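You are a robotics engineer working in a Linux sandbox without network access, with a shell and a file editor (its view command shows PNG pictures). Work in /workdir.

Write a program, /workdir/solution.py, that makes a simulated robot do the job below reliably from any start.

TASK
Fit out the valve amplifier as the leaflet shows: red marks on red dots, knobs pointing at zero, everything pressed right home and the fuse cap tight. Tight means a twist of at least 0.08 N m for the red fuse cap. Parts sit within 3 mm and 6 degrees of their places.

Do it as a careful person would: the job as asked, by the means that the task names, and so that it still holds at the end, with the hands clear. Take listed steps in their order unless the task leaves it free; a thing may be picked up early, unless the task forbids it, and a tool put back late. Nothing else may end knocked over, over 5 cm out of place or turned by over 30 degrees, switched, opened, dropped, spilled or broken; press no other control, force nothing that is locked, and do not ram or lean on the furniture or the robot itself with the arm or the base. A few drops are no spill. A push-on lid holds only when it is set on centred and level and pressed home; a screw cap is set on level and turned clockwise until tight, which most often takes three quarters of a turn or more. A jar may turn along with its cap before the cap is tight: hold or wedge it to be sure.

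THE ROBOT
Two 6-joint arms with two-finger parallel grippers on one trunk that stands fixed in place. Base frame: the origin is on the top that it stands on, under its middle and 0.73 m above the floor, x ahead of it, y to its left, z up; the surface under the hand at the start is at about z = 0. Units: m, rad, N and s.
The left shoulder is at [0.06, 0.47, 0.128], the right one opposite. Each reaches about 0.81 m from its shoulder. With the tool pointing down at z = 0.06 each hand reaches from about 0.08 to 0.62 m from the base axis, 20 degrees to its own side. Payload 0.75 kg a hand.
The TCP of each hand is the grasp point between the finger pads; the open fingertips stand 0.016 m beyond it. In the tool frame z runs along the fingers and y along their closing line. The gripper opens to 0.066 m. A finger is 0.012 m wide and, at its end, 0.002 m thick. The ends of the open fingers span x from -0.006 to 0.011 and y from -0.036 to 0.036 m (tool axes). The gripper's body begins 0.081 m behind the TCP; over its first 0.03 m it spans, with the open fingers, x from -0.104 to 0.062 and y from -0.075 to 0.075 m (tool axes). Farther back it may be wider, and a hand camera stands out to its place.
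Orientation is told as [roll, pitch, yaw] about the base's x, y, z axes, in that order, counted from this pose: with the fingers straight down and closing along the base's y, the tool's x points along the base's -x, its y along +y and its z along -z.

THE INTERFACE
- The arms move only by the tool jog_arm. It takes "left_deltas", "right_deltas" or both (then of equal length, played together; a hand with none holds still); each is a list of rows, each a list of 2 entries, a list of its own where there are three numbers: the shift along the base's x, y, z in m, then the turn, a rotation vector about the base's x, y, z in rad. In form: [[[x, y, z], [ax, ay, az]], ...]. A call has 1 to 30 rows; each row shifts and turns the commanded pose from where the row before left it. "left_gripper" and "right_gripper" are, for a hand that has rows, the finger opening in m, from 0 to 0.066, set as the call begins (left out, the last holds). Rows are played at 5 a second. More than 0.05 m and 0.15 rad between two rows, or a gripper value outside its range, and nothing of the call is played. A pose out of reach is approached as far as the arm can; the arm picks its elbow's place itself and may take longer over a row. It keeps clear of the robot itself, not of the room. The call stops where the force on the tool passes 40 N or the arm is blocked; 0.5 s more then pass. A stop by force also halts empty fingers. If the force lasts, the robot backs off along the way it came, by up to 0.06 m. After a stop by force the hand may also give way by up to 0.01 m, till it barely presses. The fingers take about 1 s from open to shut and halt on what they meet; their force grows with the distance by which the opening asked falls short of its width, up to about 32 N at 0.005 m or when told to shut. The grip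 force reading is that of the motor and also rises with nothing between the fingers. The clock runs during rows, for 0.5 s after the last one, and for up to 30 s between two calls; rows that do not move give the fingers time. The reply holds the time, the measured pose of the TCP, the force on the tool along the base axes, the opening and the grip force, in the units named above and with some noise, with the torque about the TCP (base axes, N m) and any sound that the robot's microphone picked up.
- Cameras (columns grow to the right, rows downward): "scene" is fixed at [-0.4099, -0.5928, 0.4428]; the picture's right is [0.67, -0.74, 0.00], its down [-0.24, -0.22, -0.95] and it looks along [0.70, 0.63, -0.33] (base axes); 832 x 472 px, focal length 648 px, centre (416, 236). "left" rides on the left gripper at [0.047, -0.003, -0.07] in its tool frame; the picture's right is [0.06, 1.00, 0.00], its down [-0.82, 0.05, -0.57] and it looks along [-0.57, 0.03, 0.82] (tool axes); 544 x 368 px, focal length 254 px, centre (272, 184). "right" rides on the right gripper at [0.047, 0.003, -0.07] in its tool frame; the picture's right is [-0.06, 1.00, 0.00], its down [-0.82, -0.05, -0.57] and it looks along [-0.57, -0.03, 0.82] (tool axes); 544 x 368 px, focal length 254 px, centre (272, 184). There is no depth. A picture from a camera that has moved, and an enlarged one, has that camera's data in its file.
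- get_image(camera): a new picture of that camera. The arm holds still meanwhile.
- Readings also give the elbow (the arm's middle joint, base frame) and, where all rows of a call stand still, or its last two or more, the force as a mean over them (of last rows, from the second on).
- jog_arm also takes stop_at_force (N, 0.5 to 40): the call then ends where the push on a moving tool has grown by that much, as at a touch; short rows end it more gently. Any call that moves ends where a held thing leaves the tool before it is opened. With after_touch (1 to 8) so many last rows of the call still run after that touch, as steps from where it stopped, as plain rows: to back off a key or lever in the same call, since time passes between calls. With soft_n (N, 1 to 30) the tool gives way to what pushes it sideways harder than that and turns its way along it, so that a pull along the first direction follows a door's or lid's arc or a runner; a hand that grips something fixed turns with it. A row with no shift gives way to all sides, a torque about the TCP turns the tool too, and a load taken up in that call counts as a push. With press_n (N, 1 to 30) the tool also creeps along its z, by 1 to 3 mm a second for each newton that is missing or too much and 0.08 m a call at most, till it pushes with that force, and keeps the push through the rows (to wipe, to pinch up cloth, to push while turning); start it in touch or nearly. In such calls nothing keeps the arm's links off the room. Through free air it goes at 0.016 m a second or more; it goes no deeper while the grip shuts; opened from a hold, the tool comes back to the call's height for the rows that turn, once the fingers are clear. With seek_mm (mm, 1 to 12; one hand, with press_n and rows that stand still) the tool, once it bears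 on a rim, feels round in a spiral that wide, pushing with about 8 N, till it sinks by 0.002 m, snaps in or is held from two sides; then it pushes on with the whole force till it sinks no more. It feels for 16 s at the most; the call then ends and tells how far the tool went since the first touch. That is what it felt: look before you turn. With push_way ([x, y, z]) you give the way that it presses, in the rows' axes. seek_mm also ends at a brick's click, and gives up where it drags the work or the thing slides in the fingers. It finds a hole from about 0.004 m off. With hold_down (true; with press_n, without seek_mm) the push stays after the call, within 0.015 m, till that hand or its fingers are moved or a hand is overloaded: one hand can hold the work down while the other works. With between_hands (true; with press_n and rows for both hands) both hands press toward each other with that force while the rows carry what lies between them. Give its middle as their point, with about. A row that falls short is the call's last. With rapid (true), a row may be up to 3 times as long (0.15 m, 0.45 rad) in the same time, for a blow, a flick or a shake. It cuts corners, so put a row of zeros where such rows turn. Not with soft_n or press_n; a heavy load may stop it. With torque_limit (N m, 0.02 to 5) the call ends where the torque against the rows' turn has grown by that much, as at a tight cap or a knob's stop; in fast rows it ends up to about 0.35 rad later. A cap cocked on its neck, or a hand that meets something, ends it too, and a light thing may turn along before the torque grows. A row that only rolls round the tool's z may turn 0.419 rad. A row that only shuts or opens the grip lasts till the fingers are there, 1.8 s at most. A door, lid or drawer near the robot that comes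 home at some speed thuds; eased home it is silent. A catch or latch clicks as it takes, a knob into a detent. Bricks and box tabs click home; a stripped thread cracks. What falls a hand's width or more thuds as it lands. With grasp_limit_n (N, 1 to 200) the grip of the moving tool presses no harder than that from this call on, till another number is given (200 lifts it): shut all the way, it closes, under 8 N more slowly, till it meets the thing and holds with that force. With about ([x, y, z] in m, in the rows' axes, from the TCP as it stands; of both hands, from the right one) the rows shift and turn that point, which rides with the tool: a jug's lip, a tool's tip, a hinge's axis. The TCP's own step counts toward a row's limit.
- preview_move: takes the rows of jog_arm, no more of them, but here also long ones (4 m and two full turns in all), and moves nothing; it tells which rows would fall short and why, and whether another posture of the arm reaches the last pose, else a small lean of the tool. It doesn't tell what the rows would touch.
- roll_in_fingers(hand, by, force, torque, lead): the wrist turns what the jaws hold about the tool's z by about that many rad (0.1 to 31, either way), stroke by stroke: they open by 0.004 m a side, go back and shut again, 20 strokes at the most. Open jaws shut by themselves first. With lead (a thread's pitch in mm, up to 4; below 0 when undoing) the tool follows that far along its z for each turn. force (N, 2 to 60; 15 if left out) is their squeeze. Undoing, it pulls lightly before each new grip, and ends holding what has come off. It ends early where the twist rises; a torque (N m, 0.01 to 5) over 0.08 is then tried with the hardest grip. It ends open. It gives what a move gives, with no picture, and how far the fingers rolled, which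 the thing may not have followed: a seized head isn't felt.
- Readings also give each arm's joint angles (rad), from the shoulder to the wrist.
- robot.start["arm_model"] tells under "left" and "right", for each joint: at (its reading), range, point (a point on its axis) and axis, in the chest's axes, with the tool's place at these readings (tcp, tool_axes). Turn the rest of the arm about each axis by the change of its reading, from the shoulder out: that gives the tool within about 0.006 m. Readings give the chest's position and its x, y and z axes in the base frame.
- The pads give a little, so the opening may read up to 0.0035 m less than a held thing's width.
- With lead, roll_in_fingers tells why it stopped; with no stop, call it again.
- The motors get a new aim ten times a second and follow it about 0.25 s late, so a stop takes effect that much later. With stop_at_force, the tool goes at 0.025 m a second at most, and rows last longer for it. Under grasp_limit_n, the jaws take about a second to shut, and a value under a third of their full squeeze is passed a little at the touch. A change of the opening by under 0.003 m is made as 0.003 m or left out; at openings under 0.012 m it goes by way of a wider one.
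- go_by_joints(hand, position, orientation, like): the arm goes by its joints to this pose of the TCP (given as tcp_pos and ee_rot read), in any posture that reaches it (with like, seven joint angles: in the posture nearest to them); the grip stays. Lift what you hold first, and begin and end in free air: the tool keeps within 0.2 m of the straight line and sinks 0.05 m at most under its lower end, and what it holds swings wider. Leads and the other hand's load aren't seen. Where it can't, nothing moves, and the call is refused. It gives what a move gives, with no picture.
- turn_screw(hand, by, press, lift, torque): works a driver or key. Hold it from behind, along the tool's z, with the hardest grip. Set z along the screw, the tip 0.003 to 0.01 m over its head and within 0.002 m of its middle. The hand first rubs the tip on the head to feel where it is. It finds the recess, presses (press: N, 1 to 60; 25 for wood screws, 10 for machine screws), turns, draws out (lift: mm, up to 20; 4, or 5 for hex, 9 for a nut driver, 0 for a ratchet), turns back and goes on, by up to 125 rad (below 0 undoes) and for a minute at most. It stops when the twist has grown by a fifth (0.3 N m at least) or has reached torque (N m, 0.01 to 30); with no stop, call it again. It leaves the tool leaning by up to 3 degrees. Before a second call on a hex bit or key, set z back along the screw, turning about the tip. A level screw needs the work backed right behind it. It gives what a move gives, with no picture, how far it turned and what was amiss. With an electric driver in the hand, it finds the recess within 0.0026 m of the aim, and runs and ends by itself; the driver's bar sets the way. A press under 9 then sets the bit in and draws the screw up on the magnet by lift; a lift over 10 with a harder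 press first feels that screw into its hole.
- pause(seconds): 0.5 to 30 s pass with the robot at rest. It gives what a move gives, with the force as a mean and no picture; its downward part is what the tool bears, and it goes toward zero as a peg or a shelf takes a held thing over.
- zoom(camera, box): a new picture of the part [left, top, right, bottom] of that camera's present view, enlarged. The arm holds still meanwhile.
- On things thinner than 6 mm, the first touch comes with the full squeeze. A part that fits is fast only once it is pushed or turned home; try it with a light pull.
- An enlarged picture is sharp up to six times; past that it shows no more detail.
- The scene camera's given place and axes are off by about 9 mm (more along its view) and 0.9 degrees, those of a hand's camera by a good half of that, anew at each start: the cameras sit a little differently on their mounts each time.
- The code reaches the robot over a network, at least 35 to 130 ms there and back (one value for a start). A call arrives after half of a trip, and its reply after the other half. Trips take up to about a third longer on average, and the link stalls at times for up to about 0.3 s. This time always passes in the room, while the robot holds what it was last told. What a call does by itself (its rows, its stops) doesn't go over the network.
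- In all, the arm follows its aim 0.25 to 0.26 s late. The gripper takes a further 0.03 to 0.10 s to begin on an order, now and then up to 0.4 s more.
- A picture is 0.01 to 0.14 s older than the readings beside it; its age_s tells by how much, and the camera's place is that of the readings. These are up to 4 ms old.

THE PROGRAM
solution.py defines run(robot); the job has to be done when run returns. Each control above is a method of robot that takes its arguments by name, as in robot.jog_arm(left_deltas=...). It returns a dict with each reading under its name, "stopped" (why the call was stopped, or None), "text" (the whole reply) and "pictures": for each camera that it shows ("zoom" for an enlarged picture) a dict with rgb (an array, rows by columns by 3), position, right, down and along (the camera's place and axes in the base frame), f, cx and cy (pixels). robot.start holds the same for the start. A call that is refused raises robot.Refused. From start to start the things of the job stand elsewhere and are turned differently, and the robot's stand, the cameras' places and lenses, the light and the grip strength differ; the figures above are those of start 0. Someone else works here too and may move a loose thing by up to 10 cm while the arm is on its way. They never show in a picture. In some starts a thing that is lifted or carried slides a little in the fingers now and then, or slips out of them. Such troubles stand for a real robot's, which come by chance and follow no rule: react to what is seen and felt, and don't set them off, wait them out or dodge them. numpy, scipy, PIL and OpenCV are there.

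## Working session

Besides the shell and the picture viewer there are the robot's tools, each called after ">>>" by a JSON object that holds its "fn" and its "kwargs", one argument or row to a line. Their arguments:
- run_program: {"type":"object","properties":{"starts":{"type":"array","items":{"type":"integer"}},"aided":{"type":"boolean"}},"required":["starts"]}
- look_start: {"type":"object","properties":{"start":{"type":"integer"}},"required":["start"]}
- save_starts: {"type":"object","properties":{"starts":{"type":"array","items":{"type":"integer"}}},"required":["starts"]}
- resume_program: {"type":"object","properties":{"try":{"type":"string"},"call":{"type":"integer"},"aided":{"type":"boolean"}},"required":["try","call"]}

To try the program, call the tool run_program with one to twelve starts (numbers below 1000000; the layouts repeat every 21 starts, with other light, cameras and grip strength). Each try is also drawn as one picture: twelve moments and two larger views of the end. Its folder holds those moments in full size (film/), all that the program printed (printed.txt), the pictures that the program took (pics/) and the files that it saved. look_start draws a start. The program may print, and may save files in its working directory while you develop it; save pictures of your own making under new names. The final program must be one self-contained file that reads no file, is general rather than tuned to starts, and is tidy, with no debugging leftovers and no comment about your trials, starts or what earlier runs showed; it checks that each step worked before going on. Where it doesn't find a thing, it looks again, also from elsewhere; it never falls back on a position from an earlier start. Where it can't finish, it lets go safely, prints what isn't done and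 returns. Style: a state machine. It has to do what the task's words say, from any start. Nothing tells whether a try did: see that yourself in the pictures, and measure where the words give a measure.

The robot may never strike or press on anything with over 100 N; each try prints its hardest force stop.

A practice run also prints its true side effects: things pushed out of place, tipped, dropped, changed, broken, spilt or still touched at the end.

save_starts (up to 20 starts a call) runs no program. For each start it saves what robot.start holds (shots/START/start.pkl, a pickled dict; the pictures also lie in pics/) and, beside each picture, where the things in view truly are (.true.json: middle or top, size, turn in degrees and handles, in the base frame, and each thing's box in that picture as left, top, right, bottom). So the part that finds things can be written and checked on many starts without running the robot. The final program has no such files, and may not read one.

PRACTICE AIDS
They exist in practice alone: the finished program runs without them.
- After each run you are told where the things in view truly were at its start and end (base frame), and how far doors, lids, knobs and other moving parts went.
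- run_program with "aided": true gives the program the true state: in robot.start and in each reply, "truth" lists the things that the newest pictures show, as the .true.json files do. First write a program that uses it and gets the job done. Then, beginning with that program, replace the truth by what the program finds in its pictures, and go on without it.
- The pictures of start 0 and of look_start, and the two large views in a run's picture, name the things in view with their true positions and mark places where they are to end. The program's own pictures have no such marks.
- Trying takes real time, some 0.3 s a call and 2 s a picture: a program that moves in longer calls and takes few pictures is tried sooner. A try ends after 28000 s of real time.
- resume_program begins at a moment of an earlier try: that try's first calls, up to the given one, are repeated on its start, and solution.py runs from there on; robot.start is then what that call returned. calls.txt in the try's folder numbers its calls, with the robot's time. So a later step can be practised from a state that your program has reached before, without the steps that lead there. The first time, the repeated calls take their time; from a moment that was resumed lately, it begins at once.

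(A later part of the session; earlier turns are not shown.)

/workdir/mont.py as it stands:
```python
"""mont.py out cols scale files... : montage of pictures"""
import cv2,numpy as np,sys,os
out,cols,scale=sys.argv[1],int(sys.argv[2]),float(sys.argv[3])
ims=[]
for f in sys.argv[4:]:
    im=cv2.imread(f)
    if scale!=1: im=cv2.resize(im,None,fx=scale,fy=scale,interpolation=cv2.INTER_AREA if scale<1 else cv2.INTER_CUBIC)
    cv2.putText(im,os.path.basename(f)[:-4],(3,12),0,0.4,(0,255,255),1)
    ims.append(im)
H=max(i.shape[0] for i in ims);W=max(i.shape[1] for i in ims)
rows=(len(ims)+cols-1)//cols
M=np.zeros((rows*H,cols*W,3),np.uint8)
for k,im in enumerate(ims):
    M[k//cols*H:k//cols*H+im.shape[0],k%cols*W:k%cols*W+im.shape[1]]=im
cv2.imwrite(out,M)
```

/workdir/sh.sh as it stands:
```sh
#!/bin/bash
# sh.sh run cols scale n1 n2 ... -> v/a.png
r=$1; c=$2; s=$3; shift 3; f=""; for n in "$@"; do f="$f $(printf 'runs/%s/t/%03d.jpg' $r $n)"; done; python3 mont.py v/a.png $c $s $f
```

```bash
cd /workdir; for r in runs/03[3-9]_* runs/04*; do awk -v r=$r '/== HAND_OVER/{f=1;k=$4" "$5;next} f&&/ closed /{print r,k,$0} /==/{f=0}' $r/log.txt; done | cut -c1-170; ./sh.sh 043_start137 3 1.0 55 57 58 59 63 69
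```

```text
runs/034_start108 capacitor cpu [429|751] closed 32.5 gap 50 F 29.8 miss [-0.2  0.1 -0.5 -0.5 -0.1 -0.2]
runs/034_start111 capacitor cpu [364|585] closed 32.6 gap 50 F 33.2 miss [ 0.6 -0.1 -0.1 -0.1  0.1 -0.4]
runs/034_start116 small valve [203|337] closed 27.0 gap 44 F 30.9 miss [ 0.2  0.7 -0.2 -0.2 -0.1 -0.2]
runs/034_start116 capacitor cpu [392|593] closed 32.5 gap 50 F 31.5 miss [ 0.   1.5 -1.2 -0.3 -0.1 -0.4]
runs/034_start123 capacitor cpu [347|553] closed 32.7 gap 50 F 32.4 miss [ 1.3 -0.3  0.7 -0.5  0.3  0.5]
runs/036_start92 capacitor cpu [888|1392] closed 32.6 gap 50 F 27.5 miss [-1.7  0.2  0.4 -0.  -0.2 -0.3]
runs/037_start101 capacitor cpu [492|789] closed 32.7 gap 50 F 28.3 miss [ 1.3  1.   1.5 -0.4  0.1  0.3]
runs/037_start102 capacitor cpu [382|652] closed 32.8 gap 50 F 33.2 miss [ 0.8 -0.   1.7 -0.1  0.3  0.2]
runs/037_start94 capacitor cpu [331|542] closed 32.4 gap 50 F 33.3 miss [ 0.6 -0.   1.  -0.  -0.   0. ]
runs/037_start96 capacitor cpu [400|662] closed 32.4 gap 50 F 32.5 miss [ 0.1 -0.  -1.2  0.3  0.1  0.4]
runs/037_start97 capacitor cpu [396|667] closed 32.5 gap 50 F 33.1 miss [ 0.1 -0.1  0.3 -0.2 -0.2 -0.1]
runs/037_start98 large valve [285|495] closed 34.2 gap 55 F 32.7 miss [-0.8 -1.   2.5 -0.  -0.1  0.2]
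runs/037_start99 capacitor cpu [438|710] closed 0.0 gap 50 F 24.5 miss [ 0.6 -2.   1.3  0.3 -0.2 -0.2]
runs/037_start99 capacitor cpu [461|758] closed 0.0 gap 50 F 21.6 miss [ 2.9 -4.5 -0.5  0.3  0.1  0.7]
runs/037_start99 capacitor cpu [485|810] closed 0.0 gap 50 F 23.9 miss [ 2.4 -4.9 -0.1  0.5  0.3  0.4]
runs/037_start99 capacitor cpu [819|1421] closed 32.6 gap 50 F 30.7 miss [-1.5 -0.1 -0.1 -0.2  0.  -0.1]
runs/039_start99 capacitor cpu [480|783] closed 32.6 gap 50 F 31.0 miss [ 1.1 -0.2  1.   0.1  0.3  0.3]
runs/040_start107 capacitor cpu [466|803] closed 32.6 gap 50 F 32.3 miss [ 0.6 -0.1  0.4 -0.2  0.5  0. ]
runs/040_start112 capacitor cpu [394|661] closed 32.5 gap 50 F 33.4 miss [ 0.1  0.8 -0.1 -0.2 -0.2  0.2]
runs/040_start113 capacitor cpu [501|820] closed 32.8 gap 50 F 32.6 miss [-1.  -0.5 -1.2  0.4 -0.1 -0.1]
runs/040_start117 capacitor cpu [347|581] closed 32.6 gap 50 F 32.9 miss [-0.5  0.2 -0.5  0.2 -0.   0.1]
runs/040_start118 capacitor cpu [395|611] closed 32.8 gap 50 F 33.2 miss [-0.8  0.2  0.  -0.2 -0.3  0.1]
runs/040_start119 large valve [275|449] closed 33.9 gap 55 F 32.2 miss [ 0.4 -0.7  1.9  0.1 -0.2 -0.2]
runs/040_start120 capacitor cpu [381|614] closed 32.6 gap 50 F 33.6 miss [-0.7 -0.3  0.6  0.1 -0.1  0.2]
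runs/040_start120 capacitor cpu [654|1139] closed 32.6 gap 50 F 32.8 miss [ 0.3 -0.7  2.1 -0.1 -0.  -0.5]
runs/043_start128 capacitor cpu [427|693] closed 32.9 gap 50 F 32.6 miss [ 0.7  0.7  0.  -0.5  0.2  0.3]
runs/043_start129 capacitor cpu [377|620] closed 32.8 gap 50 F 33.3 miss [-0.4  0.3  2.1  0.  -0.1  0.6]
runs/043_start132 capacitor cpu [367|600] closed 32.7 gap 50 F 33.4 miss [-0.4  0.5  1.   0.1 -0.1 -0. ]
runs/043_start134 capacitor cpu [452|759] closed 32.7 gap 50 F 33.3 miss [ 0.3  1.3 -0.7 -0.1 -0.2  0.2]
runs/043_start137 small valve [291|523] closed 33.3 gap 44 F 28.1 miss [ 3.5 -4.   9.7  1.   0.1 -0.3]
runs/043_start137 small valve [321|582] closed 31.6 gap 44 F 27.8 miss [ 9.8 -0.1  7.4  0.2  0.7 -0.8]
runs/043_start137 small valve [353|653] closed 39.4 gap 44 F 27.7 miss [-3.7 -0.3  1.1  0.1 -0.7 -0.1]
runs/043_start137 capacitor cpu [628|1204] closed 32.6 gap 50 F 28.3 miss [-0.4  0.9  0.8 -0.2  0.   0.3]
runs/043_start141 capacitor cpu [422|665] closed 32.6 gap 50 F 32.9 miss [ 0.6  0.4  1.   0.3  0.  -0.3]
```

View /workdir/v/a.png

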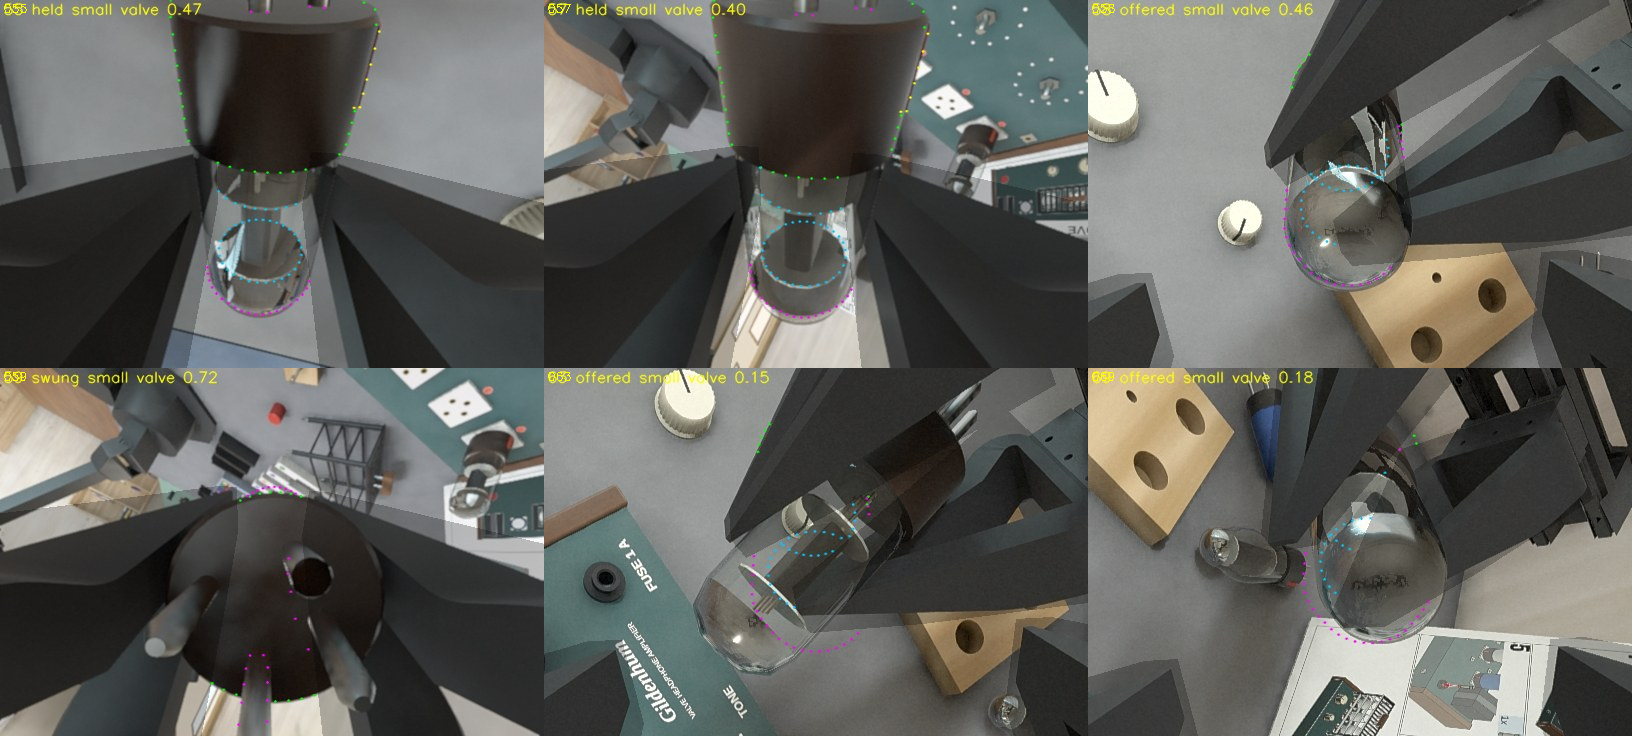

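```bash
cd /workdir; ./sh.sh 043_start137 4 0.8 60 61 65 66 71 72 75 76
```

```text
(no output)
```

View /workdir/v/a.png

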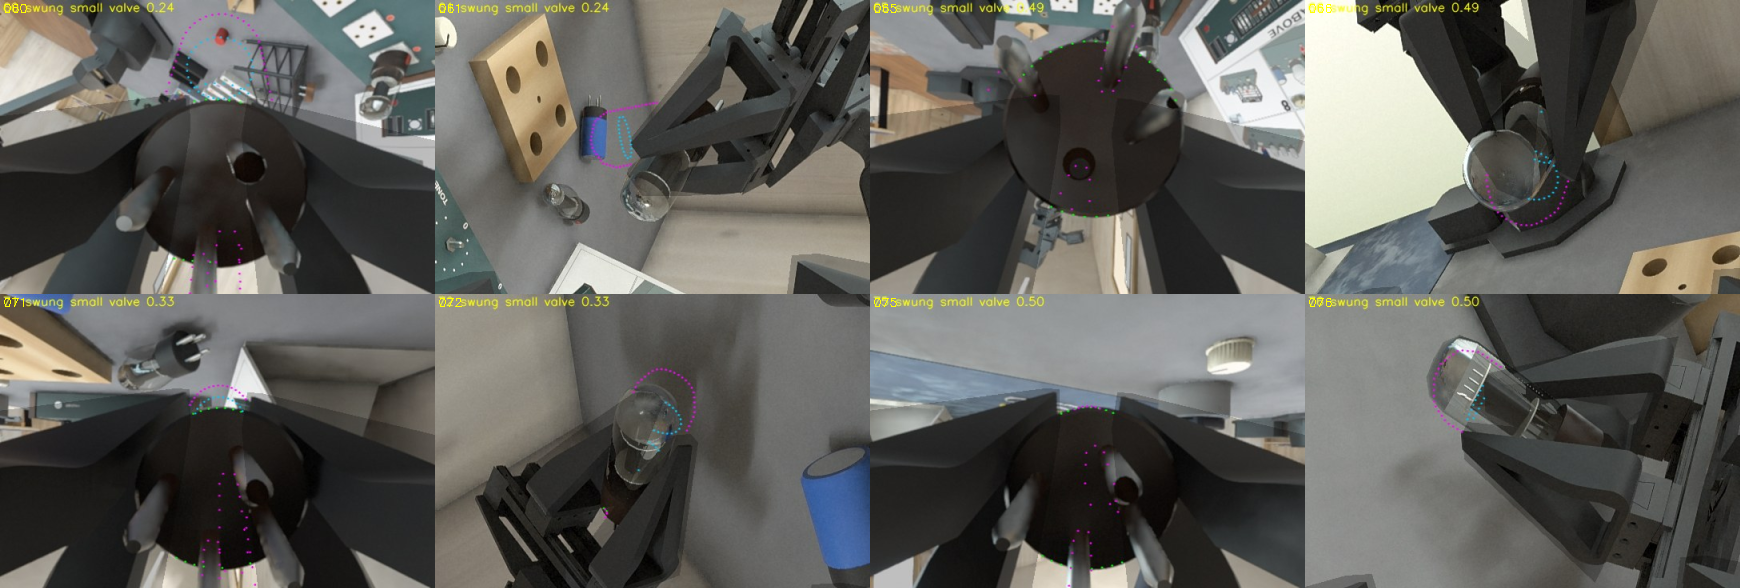

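```bash
cd /workdir; grep -h " offered " runs/03[3-9]_*/log.txt runs/04*/log.txt | awk '{for(i=1;i<=NF;i++) if($i=="d"){printf "%s:%s ",$(i-2),$(i-1);break}}'; echo; grep -n "def gripper_balls" -B12 -A22 src/40_space.py
```

```text
capacitor:0.72 capacitor:0.75 valve:0.57 capacitor:0.74 capacitor:0.64 capacitor:0.69 capacitor:0.67 capacitor:0.66 capacitor:0.76 capacitor:0.69 capacitor:0.68 valve:0.52 capacitor:0.18 capacitor:0.25 capacitor:0.04 capacitor:0.74 capacitor:0.76 capacitor:0.56 capacitor:0.65 capacitor:0.61 capacitor:0.71 capacitor:0.65 valve:0.45 capacitor:0.79 capacitor:0.66 capacitor:0.66 capacitor:0.62 capacitor:0.73 capacitor:0.66 valve:0.46 valve:0.15 valve:0.18 capacitor:0.75 capacitor:0.77 
61-    way = np.subtract(end, start)
62-    pose = shift(start) @ turn("z", np.arctan2(way[1], way[0])) @ turn("y", np.arctan2(length(way[:2]), way[2]))
63-    return cylinder(radius, 0, length(way)).at(pose)
64-
65-
66-TABLE = box([-2, -2, -1], [2, 2, 0])
67-ROBOT_BODY = [cylinder(0.055, 0, 0.09), rod([0, 0, 0.05], [-0.22, 0, 0.75], 0.035),
68-              *(cylinder(radius, 0, top, *shoulder_of(side)[:2]) for side in SIDES.values()
69-                for radius, top in ((0.113, 0.095), (0.06, 0.2)))]
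70-WORK_LIMITS = [box([0.70, -2, 0], [2, 2, 2]), box([-2, 0.62, 0], [2, 2, 2])]
71-
72-
73:def gripper_balls(gap):
74-    finger = FINGER_BALLS + [0, gap / 2, 0, 0]
75-    return np.vstack([finger, finger * [1, -1, 1, 1], HAND_BALLS])
76-
77-
78-def placed_balls(poses, balls):
79-    return moved(poses, balls[:, :3]), balls[:, 3]
80-
81-
82-def clearance(centres, radii, solids):
83-    """The least distance between balls (... x n x 3) and solids."""
84-    least = np.full(centres.shape[:-2], np.inf)
85-    flat = centres.reshape(-1, *centres.shape[-2:])
86-    if not len(flat):
87-        return least
88-    low, high = flat.min(0), flat.max(0)
89-    middles, reach = (low + high) / 2, length(high - low) / 2 + radii + 0.05
90-    for solid in solids:
91-        near = solid.distance(middles) < reach
92-        if near.any():
93-            least = np.minimum(least, (solid.distance(centres[..., near, :]) - radii[near]).min(-1))
94-    return np.minimum(least, 0.05)
95-
```

```bash
cd /workdir; ls; wc -l src/*.py
```

```text
__pycache__
bak
build.py
core.py
dev_full.py
exp
lg.py
mont.py
pic.py
pics
runs
sh.sh
shots
solution.py
src
st.py
start0
v
    40 src/00_head.py
     2 src/01_trace.py
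   122 src/10_geometry.py
    59 src/20_kinematics.py
   311 src/30_arm.py
   171 src/40_space.py
    98 src/50_view.py
   170 src/52_chassis.py
   106 src/54_shapes.py
   161 src/56_fitting.py
   241 src/58_things.py
    60 src/60_looking.py
   120 src/62_examining.py
   150 src/64_finding.py
   199 src/70_cell.py
   255 src/74_planning.py
   293 src/80_handling.py
   265 src/84_inserting.py
    99 src/86_screwing.py
   287 src/90_job.py
  3209 total
```

```bash
cd /workdir; cat src/74_planning.py
```

```text
# ------------------------------------------------------------------------------------------------
# Planning a part's way home. Where no one grip suits both ends, the part goes from hand to hand,
# or it is set down on the way and taken again, by either hand: upright if that will do (a valve in
# the block, anything else on the table), or else lying in the open.
# ------------------------------------------------------------------------------------------------

LEG_COST, HAND_OVER_COST, LAST_RESORT = 1.5, 2.6, 30.0
# The costs that are good enough without any rest on the way, and with upright rests alone.
GOOD_ENOUGH = 2.5, 8.5
# How much wider than a part the fingers open when it goes from hand to hand.
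HAND_OVER_PLAY = 0.016
# A lying part is drawn aside by so much if every grip on it costs so much.
DRAW, HEMMED_IN = 0.028, 3.5


def tool_costs(cell, arm, thing, tools, gap, rise):
    """How awkward the tool poses are, infinite where they can't be had.

    The hand has to be able to come and go along its fingers, and to lift the thing by the rise.
    """
    costs = np.full(len(tools), np.inf)
    joints = arm.solve(np.array([tools, shift(UP * rise) @ tools, tools @ shift(-UP * STAND_OFF)]), 0.015)
    fine = np.flatnonzero(np.ptp(joints, axis=0).max(-1) < 0.9)
    for some in np.array_split(fine, len(fine) // 300 + 1):
        room = arm_clearance(arm, joints[:, some], cell.furniture(thing), gap).min(0)
        tight = (room > 0) & (room < 0.02)
        on_the_way = np.linspace(joints[:1, some[tight]], joints[1:, some[tight]], 5)[1:-1]
        room[tight] = np.minimum(room[tight], arm_clearance(arm, on_the_way, cell.furniture(thing), gap).min((0, 1)))
        over_table = arm_clearance(arm, joints[0, some], [TABLE], gap)
        leeway = arm.leeway(joints[:, some]).min(0)
        awkward = sum(weight * np.maximum(1 - spare / enough, 0) ** power for spare, enough, weight, power in
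                      ((leeway, 0.25, 0.8, 2), (leeway, 0.1, 3, 2), (room, 12 * MM, 1.5, 1), (room, 3.5 * MM, 3, 1)))
        costs[some] = np.where((room > 0) & (over_table > 0.5 * MM), awkward, np.inf)
    return costs


def hold_costs(cell, arm, thing, places, grips, rise=STAND_OFF, most_slant=10 * DEG):
    """How ill each grip suits the thing at each place: places by grips. The fingers should close level."""
    poses, gaps = np.array([grip.pose for grip in grips]), np.array([grip.gap for grip in grips])
    slants = np.arcsin(np.abs(places[:, 2, :3] @ poses[:, :3, 1].T).clip(max=1))
    from_above = places[:, 2, :3] @ poses[:, :3, 2].T < 0.05
    costs = np.full(slants.shape, np.inf)
    for gap in np.unique(gaps):
        rows, columns = np.nonzero((slants < most_slant) & from_above & (gaps == gap))
        costs[rows, columns] = tool_costs(cell, arm, thing, places[rows] @ poses[columns], gap, rise)
    return costs + slants / (15 * DEG) + [grip.cost for grip in grips]


def fitting_costs(cell, arm, thing, step, grips):
    """As hold_costs, at the step's homes. It helps if the hand's own camera sees the red mark."""
    poses = np.array([grip.pose for grip in grips])
    costs = 0.5 * np.array([grip.cost for grip in grips])
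    if thing.kind in PLUG_INS:
        costs += 0.25 * (1 + unit(place(poses, CAMERA_ON_TOOL)[:, :2])[:, 1])
    rise = thing.kind.depth + thing.kind.headroom
    return costs + hold_costs(cell, arm, thing, cell.chassis @ step.homes, grips, rise)


def open_places(cell, thing, pose, yaws, count):
    """The pose, taken to some of the places on the table that are well clear of all else."""
    poses = on_table(*grid(np.arange(0.11, 0.52, 0.03), np.arange(-0.33, 0.34, 0.03), yaws)) @ pose
    free = clearance(*placed_balls(poses, thing.kind.balls), cell.furniture(thing)) > 0.022
    return poses[cell.random.permutation(np.flatnonzero(free))[:count]]


def standing_places(cell, thing):
    """Poses in which the thing can be stood upright, but for its turn."""
    if thing.kind in PLUG_INS:
        others = [other.middle for other in cell.things if other is not thing and other.kind in PLUG_INS]
        return shift(np.reshape([hole for hole in holes_for(thing.kind, cell.things)
                                 if all(length((hole - middle)[:2]) > 0.03 for middle in others)], (-1, 3)))
    yaws, count = (circle(12)[:6], 400) if thing.kind is GUARD else ([0.0], 40 * (thing.kind is not FUSE))
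    return open_places(cell, thing, thing.kind.stances[0].pose, yaws, count)


def lying_places(cell, thing):
    """Poses in which the thing can be laid down, but for its turn."""
    can_lie = thing.kind in (*PLUG_INS, GUARD)
    return open_places(cell, thing, thing.kind.stances[can_lie].pose, circle(12), 300 * can_lie)


def taking_costs(cell, arm, thing, pose):
    """How ill each grip suits for taking the part from where it rests."""
    return hold_costs(cell, arm, thing, pose[None], grips_for(thing.kind), most_slant=35 * DEG)


def hooks(thing, way):
    """Grips in which one of the open fingers is just behind the flank of a lying part, to draw it that way."""
    hold = thing.kind.holds[0]
    gap, radius = hold.width * MM + 0.012, hold.width * MM / 2 + 2 * MM
    rise, tilt, roll = grid(DEG * np.array([0, 15, 30, 42]), DEG * np.arange(-45, 46, 15), circle(2))
    tips = thing.middle + np.outer(radius * np.sin(rise), UP) + np.outer(gap / 2 - radius * np.cos(rise), way)
    tools = shift(tips) @ pointing(np.arctan2(way[0], -way[1]), tilt, roll) @ shift(-FINGERTIP.mean(0))
    return [Grip(inverse(thing.pose) @ tool, gap, cost) for tool, cost in zip(tools, 2 * rise + 2 * tilt ** 2)]


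def choose_draw(cell, thing):
    """The arm, the hook and the shift for a lying part that is too hemmed in to be taken; None if there is no need or no way."""
    def awkwardness(pose):
        return min(taking_costs(cell, arm, thing, pose).min() for arm in cell.arms)

    if thing.kind not in PLUG_INS or upright(thing.pose) or thing.perched or awkwardness(thing.pose) < HEMMED_IN:
        return None
    options = []
    for draw in np.outer([-DRAW, DRAW], unit(np.cross(UP, thing.pose[:3, 2]))):
        poses, grips = np.array([thing.pose, shift(draw) @ thing.pose]), hooks(thing, unit(draw))
        room = clearance(*placed_balls(poses[1:], thing.kind.balls), cell.furniture(thing))[0]
        if room > 0 and awkwardness(poses[1]) < HEMMED_IN:
            for arm in cell.arms:
                costs = cell.varied(hold_costs(cell, arm, thing, poses, grips).sum(0))
                options.append((costs.min(), (arm, grips[costs.argmin()], draw)))
    cost, choice = min(options, key=lambda option: option[0], default=(np.inf, None))
    trace("draw", cost=cost, options=[round(float(option[0]), 1) for option in options])
    return choice if np.isfinite(cost) else None


def hands_apart(grips, other):
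    """How far a hand with each of the grips stays from the other hand with its grip."""
    balls = gripper_balls(other.width + HAND_OVER_PLAY)
    centres, radii = placed_balls(np.array([grip.pose for grip in grips]), balls)
    distances = (cdist(centres.reshape(-1, 3), moved(other.pose, balls[:, :3])) - radii).min(1)
    return (distances.reshape(len(grips), -1) - radii).min(1)


def meeting_place(cell, giver, taking):
    """A pose in the air for the held part at which both hands are at ease, each on its own side."""
    x, y, z, azimuth, tilt, roll = grid([0.22, 0.32], [-0.08, 0, 0.08], [0.24], circle(12), DEG * np.arange(10, 91, 20), circle(12))
    poses = shift(np.column_stack([x, y, z])) @ pointing(azimuth, tilt, roll) @ inverse(giver.grip.pose)
    costs = np.zeros(len(poses))
    for arm, grip in ((giver, giver.grip), (cell.other(giver), taking)):
        tools = poses @ grip.pose
        costs += tool_costs(cell, arm, giver.held, tools, WIDE_OPEN, 0.0) + tools[:, :3, 2] @ [0, 2 * arm.side, 1]
    if not np.isfinite(costs).any():
        raise Setback(f"the hands cannot meet at the {giver.held.kind.name}")
    return poses[cell.varied(costs).argmin()]


class Plan:
    """What it costs to get a part home with each grip, and from each rest.

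    places: where it could be set down; a rest is such a place and a turn about the part's own axis
    tables: hold_costs at the places; arms by places by sides by grips from one side
    direct, endings: the costs of getting home at once, and in the best way; arms by sides by grips
    remaining: the costs from the rests on; places by turns
    """

    def __init__(self, cell, thing, step):
        self.cell, self.thing, self.step = cell, thing, step
        self.grips, self.sides = grips_for(thing.kind), thing.kind.sides
        self.places, self.remaining = np.empty((0, 4, 4)), np.empty((0, self.sides))
        self.finders = [standing_places, lying_places]
        direct = self.by_sides(lambda arm: fitting_costs(cell, arm, thing, replace(step, turns=np.zeros(1)), self.grips))
        self.direct = np.min([np.roll(direct[:, 0], side, 1)
                              for side in range(0, self.sides, self.sides // len(step.turns))], 0)
        self.tables = direct[:, :0]
        self.endings = self.direct + (0 if thing.turn_known else np.inf)

    def by_sides(self, costs_for):
        costs = np.array([costs_for(arm) for arm in self.cell.arms], np.float32)
        return costs.reshape(*costs.shape[:2], self.sides, len(self.grips) // self.sides)

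    def hand_over_costs(self, arm, grips, count=300, least=1.5 * MM):
        """The other hand's best grips, and what it costs to get home by each of them from each of the arm's grips."""
        costs = self.direct[self.cell.arms.index(self.cell.other(arm))].ravel()
        best = np.argsort(costs)[:count * (self.thing.kind in PLUG_INS)]
        apart = np.reshape([hands_apart(grips, self.grips[index]) for index in best], (-1, len(grips)))
        table = HAND_OVER_COST + costs[best, None] + 3 * np.maximum(1 - apart / (6 * MM), 0)
        return [self.grips[index] for index in best], np.where(apart > least, table, np.inf)

    @cached_property
    def without_rests(self):
        handed = self.by_sides(lambda arm: self.hand_over_costs(arm, self.grips, 20, 5 * MM)[1].min(0, initial=np.inf)[None])
        return np.minimum(self.direct, handed[:, 0])

    def spread(self, endings, remaining):
        """Lowers the endings and the remaining costs by what each makes of the other."""
        endings, remaining = endings.copy(), remaining.copy()
        for _ in range(3):
            for side in range(self.sides):
                onward = (self.tables + np.roll(endings, side, 1)[:, None]).min((0, 2, 3))
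                remaining[:, side] = np.minimum(remaining[:, side], LEG_COST + onward)
            for side in range(self.sides):
                onward = (self.tables + remaining[:, side, None, None]).min(1, initial=np.inf)
                endings = np.minimum(endings, np.roll(onward, -side, 1))
        return endings, remaining

    def widen(self):
        """Takes the next kind of rests into the plan. The mark of a part is sure to show only when it stands."""
        places = self.finders.pop(0)(self.cell, self.thing)
        table = self.by_sides(lambda arm: hold_costs(self.cell, arm, self.thing, places, self.grips))
        self.places, self.tables = np.vstack([self.places, places]), np.hstack([self.tables, table])
        unknown = np.full((len(self.places), self.sides), LAST_RESORT, np.float32)
        self.endings, self.remaining = self.spread(self.without_rests, unknown)
        if not self.thing.turn_known:
            standing = np.where(upright(self.places)[:, None], self.remaining, unknown)
            self.endings, self.remaining = self.spread(self.direct + np.inf, standing)

    def choose_grip(self):
        """The arm and the grip with which to take the part from where it rests."""
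        cell, thing = self.cell, self.thing
        first = cell.varied(self.by_sides(lambda arm: taking_costs(cell, arm, thing, thing.pose))[:, 0])
        for enough in GOOD_ENOUGH:
            if np.isfinite(first).any() and (first + self.endings).min() > enough:
                self.widen()
        costs = (first + self.endings).reshape(len(cell.arms), -1)
        if not np.isfinite(costs).any():
            raise Missing(thing.kind, "cannot be taken from where it seems to be")
        which, index = np.unravel_index(costs.argmin(), costs.shape)
        trace("grip", cost=costs.min(), arm=cell.arms[which], grip=self.grips[index])
        return cell.arms[which], self.grips[index]

    def rest_costs(self, arm):
        """All rests, and what it costs to get the held part home by way of each."""
        rests = (self.places[:, None] @ turn("z", circle(self.sides))).reshape(-1, 4, 4)
        return rests, hold_costs(self.cell, arm, self.thing, rests, [arm.grip])[:, 0] + self.remaining.ravel()

    def costs_ahead(self, arm):
        """What it costs to get the held part home: by way of a rest, at once, and by way of the other hand."""
        if not self.thing.turn_known:
            return np.array([0, np.inf, np.inf])
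        at_once = fitting_costs(self.cell, arm, self.thing, self.step, [arm.grip]).min() - 1.0
        if at_once > GOOD_ENOUGH[1] and standing_places in self.finders:
            self.widen()
        costs = self.rest_costs(arm)[1], at_once, self.hand_over_costs(arm, [arm.grip])[1]
        trace("place", costs=np.round([np.min(cost, initial=np.inf) for cost in costs], 1))
        return np.array([np.min(cost, initial=np.inf) for cost in costs])

    def choose_home(self, arm):
        """The held part's home in the chassis frame."""
        costs = fitting_costs(self.cell, arm, self.thing, self.step, [arm.grip])[:, 0]
        return self.step.homes[self.cell.varied(costs).argmin()]

    def choose_taking(self, arm):
        """The other hand's grip on the held part."""
        grips, costs = self.hand_over_costs(arm, [arm.grip])
        return grips[self.cell.varied(costs[:, 0]).argmin()]

    def choose_rest(self, arm, in_the_open):
        """Where to set the held part down; as it hangs now if it has no better rest."""
        while True:
            rests, costs = self.rest_costs(arm)
            costs[upright(rests) & (in_the_open and self.thing.kind in PLUG_INS)] = np.inf
            costs += 2 * length(place(rests) - place(arm.carried().pose))
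            if costs.min(initial=np.inf) < LAST_RESORT or not self.finders:
                return rests[self.cell.varied(costs).argmin()] if np.isfinite(costs).any() else self.last_rest(arm)
            self.widen()

    def last_rest(self, arm):
        pose = shift(-arm.carried().middle) @ arm.held.pose
        pose[2, 3] -= moved(pose, self.thing.kind.shape.corners)[:, 2].min()
        places = open_places(self.cell, self.thing, pose, circle(12), 300)
        costs = tool_costs(self.cell, arm, self.thing, places @ arm.grip.pose, arm.grip.gap, STAND_OFF)
        if not np.isfinite(costs).any():
            raise Setback(f"there is no place for the {self.thing.kind.name} as it is held")
        return places[self.cell.varied(costs + length(place(places)[:, :2] - [0.3, 0])).argmin()]
```

```bash
cd /workdir; cat src/80_handling.py
```

```text
# ------------------------------------------------------------------------------------------------
# Looking closely, taking and setting down
# ------------------------------------------------------------------------------------------------

def close_look(arm, thing, margin):
    """A picture enlarged round a thing."""
    return arm.look(moved(thing.pose, thing.kind.balls[:, :3]), margin)


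def go_and_look(cell, thing, tilts, liking=None):
    """Looks at a thing from close by, with the nearer camera if it can; liking rates the directions to look from."""
    distance = max(0.2, 2.0 * length(np.ptp(thing.kind.shape.corners, axis=0)))
    points = moved(thing.pose, thing.kind.balls[:, :3])
    points = points[points[:, 2] > floor_under(thing)][::max(1, len(points) // 12)]
    nearer = cell.nearest(thing.middle)
    for arm, shares in ((nearer, (1, 1.3)), (nearer, (0.7, 1.7)), (cell.other(nearer), (0.7, 1, 1.3, 1.7))):
        joints, far, tilt, azimuth = vantages(arm, thing.middle, distance * np.array(shares), DEG * np.array(tilts))
        if len(joints):
            costs = 0.12 * travel(arm.joints, joints) + far - 2 * cell.sees(arm, joints, points, thing).mean(1)
            costs += tilt if liking is None else -liking(-pointing(azimuth, tilt, 0)[:, :3, 2])
            cell.park(cell.other(arm))
            with suppress(NoWay):
                cell.go_to_best(arm, joints, costs)
                return close_look(arm, thing, 0.03)
    raise Setback(f"no camera can get at the {thing.kind.name}")


def fit_nearby(view, kind, thing):
    """The fit of that kind of thing about where the given one is thought to be."""
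    radius = min(0.012 + thing.kind.size / 6, 0.028)
    if kind is FUSE:
        return fit_in_block(view, thing) if floor_under(thing) > 0 else find_near([view], FUSE, thing.middle, radius, FUSE.stances[1:])
    kept = fit_resting([view], Thing(kind, thing.pose), (8 * MM, *WIDE_REACHES[:3]))
    found = find_near([view], kind, thing.middle, radius, kind.stances + kind.perches * thing.perched)
    return kept if kept.score > found.score + 0.06 * (not thing.perched) else found


def locate(cell, thing):
    """Finds the thing's pose from close by, and tells it from its look-alike; returns the view.

    A thing that turns out to be some way off is looked at anew, since part of it may have been out of the picture.
    """
    tilts = (5, 20, 35, 50) if floor_under(thing) < 0 else (25, 35) if thing.kind is FUSE else (45, 55)
    view, aim = go_and_look(cell, thing, tilts), thing
    for looks_left in (2, 1, 0):
        fit = fit_nearby(view, thing.kind, aim)
        found = Thing(thing.kind, fit.pose)
        if not looks_left or fit.score < FAINT_FIT or length(found.middle - aim.middle) < 0.012:
            break
        view, aim = close_look(view.arm, found, 0.035), found
    for other in cell.loose(LOOK_ALIKES.get(thing.kind))[:1]:
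        rival = fit_nearby(view, other.kind, aim)
        trace("rival", score=rival.score)
        if rival.score > max(fit.score + 0.03, GOOD_FIT):
            thing.kind, other.kind, fit = other.kind, thing.kind, rival
    trace("locate", view=view, thing=thing, fit=fit)
    if fit.score < GOOD_FIT:
        raise cell.refute(thing)
    change = inverse(thing.pose) @ fit.pose
    thing.turn_known &= bool(length(place(change, thing.kind.shape.middle) - thing.kind.shape.middle) < 7 * MM and lean(change) < 0.15)
    thing.pose = fit.pose @ turn("z", -heading(change) * (thing.turn_known and bool(thing.kind.shape.marks)))
    return view


def search_near(cell, kind, point, radius=0.09):
    """Looks for a part round the point, however it may have come to rest there; returns it, or None."""
    arm, steps = cell.nearest(point), np.linspace(-radius, radius, 5)
    area = plane(point[0] + steps, point[1] + steps, 0.03).reshape(-1, 3)
    joints, _, tilt, _ = vantages(arm, area.mean(0), [0.28, 0.34], DEG * np.array([5, 18, 30]))
    cell.park(cell.other(arm))
    costs = 0.1 * travel(arm.joints, joints) + 2 * tilt - 4 * in_sight(arm, joints, area).mean(1)
    cell.go_to_best(arm, joints, costs, [cylinder(2 * radius, 0, 0.165, *point[:2])])
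    view = arm.look(area, kind.size / 3).without([body for thing in cell.things if thing.kind.holds for body in thing.bodies])
    stances = [rest for rest in kind.stances + kind.perches if rest.floor < 0]
    found = Thing(kind, find_near([view], kind, point, radius, stances, 1.5 * MM + kind.size / 40).pose)
    fit = rescored([view], kind, fit_resting([view], found, WIDE_REACHES[1:]))
    trace("search", view=view, thing=found, fit=replace(fit, support=np.zeros(len(kind.shape.body))))
    return Thing(kind, fit.pose) if fit.score > FAIR_FIT else None


def find_mark(cell, thing, view):
    """Finds how a part is turned about its axis, from as many sides as it takes.

    If the mark does not show, it is taken to be on the side that was seen least, unless the part
    lies just as it was laid down, with the mark out of sight.
    """
    shape, turns = thing.kind.shape, circle(36)
    facing = place(thing.pose @ turn("z", turns), [0, -1, 0]) - place(thing.pose)
    unseen = np.ones(len(facing))
    for attempt in range(4):
        if attempt:
            view = go_and_look(cell, thing, (20, 35, 50, 60),
                               lambda ways: 4 * (ways @ facing.T > 0.45) @ unseen / unseen.sum())
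        body = fit_resting([view], thing, WIDE_REACHES[:3], 4 * MM)
        turned = Thing(thing.kind, best_turn([view], shape, body.pose, floor_under(thing)))
        fit = fit_resting([view], turned, (2 * MM, 1.2 * MM), marks=True)
        trace("mark", view=view, thing=thing, fit=fit)
        if mark_shown(view, fit, shape):
            thing.pose, thing.turn_known = fit.pose, True
            return
        unseen *= 1 - 0.9 * np.clip(2 * facing @ unit(place(view.pose) - thing.middle), 0, 1)
        if thing.turn_known and facing[0, 2] < -0.5:
            return
    thing.turn_known &= bool(unseen[0] > 0.3 and not upright(thing.pose))
    if not thing.turn_known:
        thing.pose = thing.pose @ turn("z", turns[unseen.argmax()])


def way_in(tool):
    """Tool poses on the way from the stand-off to the given one."""
    return tool @ shift(-UP * np.linspace(STAND_OFF, 0, 5)[:, None])


def last_look(arm, thing):
    """The pose of a thing as the hand that is about to take it sees it."""
    view = close_look(arm, thing, 0.012)
    in_fuse_block = thing.kind is FUSE and floor_under(thing) > 0
    fit = fit_in_block(view, thing) if in_fuse_block else fit_resting([view], thing, WIDE_REACHES[:3], 4 * MM)
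    trace("last look", view=view, thing=thing, fit=fit)
    if fit.score < GOOD_FIT:
        raise Setback(f"the {thing.kind.name} does not show before the fingers")
    return fit.pose


def come_before(cell, arm, thing, grip):
    """Brings the open hand to the stand-off of a grip on a thing at rest, and has a last look from there."""
    cell.park(cell.other(arm))
    for _ in range(3):
        stand_off = way_in(thing.pose @ grip.pose)[:1]
        cell.go(arm, arm.reach(stand_off)[0], cell.free_gap(arm, thing, stand_off, grip.gap, WIDE_OPEN))
        expected, thing.pose = thing.pose, last_look(arm, thing)
        if length(place(thing.pose) - place(expected)) < 6 * MM:
            break


def come_in(arm, target, gap, play):
    """Comes in from the stand-off with the fingers that far open; the play is what they have to spare."""
    onward = target[:3, 2]
    arm.set_gap(gap)
    arm.line(shift(-onward * 0.03) @ target)
    arm.settle(shift(-onward * 0.03) @ target, onward, tolerance=play / 6, tries=2)
    arm.line(target, 0.15)
    arm.settle(target, onward, tolerance=1.2 * MM, tries=2)


def close_on(arm, thing, grip, gap):
    """Comes in with the fingers that far open, and shuts them on the thing."""
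    come_in(arm, thing.pose @ grip.pose, gap, gap - grip.width)
    arm.set_gap(0.0)
    trace("closed", arm=arm, thing=thing, grip=grip, target=thing.pose @ grip.pose, gap=gap)
    if not max(grip.width - 6 * MM, EMPTY_GAP) < arm.opening < grip.width + 3 * MM:
        arm.set_gap(gap)
        raise Setback(f"the fingers did not close on the {thing.kind.name}")
    arm.held, arm.grip = thing, replace(grip, pose=inverse(thing.pose) @ arm.tool)


def take(cell, arm, thing, grip):
    """Takes hold of a thing at rest and lifts it."""
    come_before(cell, arm, thing, grip)
    close_on(arm, thing, grip, cell.free_gap(arm, thing, way_in(thing.pose @ grip.pose), grip.gap, grip.width + 0.024))
    arm.back_off(UP)
    update_hold(cell, arm)


def draw_clear(cell, arm, thing, hook, draw):
    """Sets one finger behind a lying part and draws it over the table."""
    come_before(cell, arm, thing, hook)
    come_in(arm, thing.pose @ hook.pose, hook.gap, 6 * MM)
    arm.line(shift(draw + UP * 2 * MM) @ thing.pose @ hook.pose, 0.08)
    trace("drawn", force=arm.reading("wrist_force"), miss=(place(arm.tool) - place(shift(draw) @ thing.pose @ hook.pose)).round(4))
    thing.pose, thing.turn_known = shift(draw) @ thing.pose, False
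    arm.back_off(unit(UP - 3 * draw))


def hand_over(cell, giver, grip):
    """Gives the held part to the other hand, which takes it with that grip."""
    taker, thing = cell.other(giver), giver.held
    pose = meeting_place(cell, giver, grip)
    cell.park(taker)
    cell.go(giver, giver.reach(pose @ giver.grip.pose))
    check_hold(cell, giver)
    cell.go(taker, taker.reach(way_in(giver.carried().pose @ grip.pose)[0]), WIDE_OPEN)
    view = close_look(taker, giver.carried(), 0.012).without(finger_corners(giver.tool, giver.opening))
    fit = fit_outlines([view], thing.kind.shape.body, thing.pose, thing.pose @ shift(thing.kind.shape.middle),
                       [3 * MM, 3 * MM, 2 * MM, 0.02, 0.02, 1e-4], WIDE_REACHES[:3])
    trace("offered", view=view, thing=thing, fit=fit)
    if fit.score > FAIR_FIT:
        thing.pose = fit.pose
    close_on(taker, thing, grip, grip.width + HAND_OVER_PLAY)
    giver.held = None
    giver.set_gap(giver.grip.width + HAND_OVER_PLAY)
    giver.back_off(-giver.tool[:3, 2], 0.09)
    update_hold(cell, taker)


def look_from_aside(cell, holder):
    """A view of a held part from the other hand's camera, which then goes back to where it was."""
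    arm, thing = cell.other(holder), holder.carried()
    before, points = arm.joints, moved(thing.pose, thing.kind.balls[:, :3])
    joints, far, *_ = vantages(arm, thing.middle, thing.kind.size + np.array([0.13, 0.2, 0.28]), DEG * np.array([20, 45, 70]))
    shown = cell.sees(arm, joints, points[::len(points) // 12 + 1], more=arm_solids(holder, holder.joints)).mean(1)
    cell.go_to_best(arm, joints, 0.1 * travel(before, joints) + far - 3 * shown)
    view = close_look(arm, thing, 0.04).without(finger_corners(holder.tool, holder.opening))
    cell.go(arm, before)
    return view


def update_hold(cell, arm):
    """Finds how the part sits in the fingers; returns whether it has stayed.

    The hand's own camera looks, and the other one too if the part seems far from where it was.
    """
    thing = arm.carried()
    if arm.has_lost_hold():
        raise Setback(f"the {thing.kind.name} slipped out of the fingers")
    view = close_look(arm, thing, 0.01)
    kept = fit_held([view], thing, arm.grip, (2.5 * MM, 1.5 * MM, MM), slack=0.1)
    slid = fit_held([view], thing, arm.grip, WIDE_REACHES)
    trace("slid", score=slid.score, kept=kept.score)
    fit = unless_beaten(kept, slid)
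    tool, expected = arm.tool, thing.pose
    if fit.score < PLAIN_FIT:
        views = [arm.look()]
        rival = rival_hold(views, thing, arm.grip, fit)
        if rival is not fit or fit.score < GOOD_FIT:
            with suppress(NoWay):
                views.append(look_from_aside(cell, arm))
                rival = rival_hold(views, Thing(thing.kind, expected), arm.grip, fit)
        fit = rival
    trace("held", view=view, thing=thing, fit=fit, arm=arm)
    if fit.score < GOOD_FIT:
        return True
    arm.grip.pose = inverse(fit.pose) @ tool
    corners = thing.kind.shape.corners
    return length(moved(fit.pose, corners) - moved(expected, corners)).max() < 8 * MM


def check_hold(cell, arm):
    if not update_hold(cell, arm):
        raise Slid(f"the {arm.held.kind.name} has slid in the fingers")


def let_go(cell, arm):
    """Opens the fingers and draws them back."""
    thing, arm.held = arm.carried(), None
    arm.set_gap(cell.free_gap(arm, thing, arm.tool[None], arm.grip.gap, arm.grip.width + 0.02))
    arm.back_off(-arm.tool[:3, 2])


def correct_for_block(cell, arm, rest):
    """The rest in the valve block as the hand that holds a part over it sees it."""
    block, = cell.loose(VALVE_BLOCK)
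    view = close_look(arm, block, 0.01).without([body for thing in cell.things if thing.kind in PLUG_INS for body in thing.bodies])
    fit = fit_resting([view], block, WIDE_REACHES[:3], 4 * MM)
    trace("block", view=view, thing=block, fit=fit)
    if fit.amount.sum() < 0.12:
        return rest
    if fit.score < GOOD_FIT:
        raise Missing(VALVE_BLOCK)
    change, block.pose = flattened(fit.pose) @ inverse(flattened(block.pose)), fit.pose
    return change @ rest


def set_down(cell, arm, rest):
    """Sets the held part down in a resting pose; one that stops on the rim of a block's hole feels for it."""
    thing = arm.held
    in_block = thing.kind in PLUG_INS and upright(rest) and np.isclose(rest[2, 3], BLOCK_TOP)
    spare = 5 * MM if in_block else 9 * MM
    rest = rest @ shift(-PINS_MIDDLE * in_block)
    cell.park(cell.other(arm))
    cell.go(arm, arm.reach(shift(UP * STAND_OFF) @ rest @ arm.grip.pose))
    check_hold(cell, arm)
    if in_block:
        rest = correct_for_block(cell, arm, rest)
    feet = moved(inverse(arm.grip.pose), thing.kind.tips if upright(rest) else [thing.kind.shape.middle])
    above = shift(UP * (in_block * thing.kind.depth + spare)) @ rest @ arm.grip.pose
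    arm.line(above, 0.15)
    arm.settle(above, -UP, feet)
    trace("above rest", arm=arm, thing=thing, rest=rest)

    def lower():
        distance = arm.carried().pose[2, 3] - rest[2, 3] + spare
        return arm.push(-UP, distance, feet.mean(0), lambda _: 4.0) - spare

    height = lower()
    if in_block and height > spare:
        arm.seek(-UP, 5)
        height = lower() if update_hold(cell, arm) else np.inf
    if height > spare or in_block and height < 0.7 * MM - spare:
        arm.back_off(UP)
        raise Missing(VALVE_BLOCK) if in_block else Setback(f"the {thing.kind.name} met something on its way down")
    let_go(cell, arm)
    thing.pose = shift(np.append(place(thing.pose)[:2] - place(rest)[:2], 0)) @ rest
```

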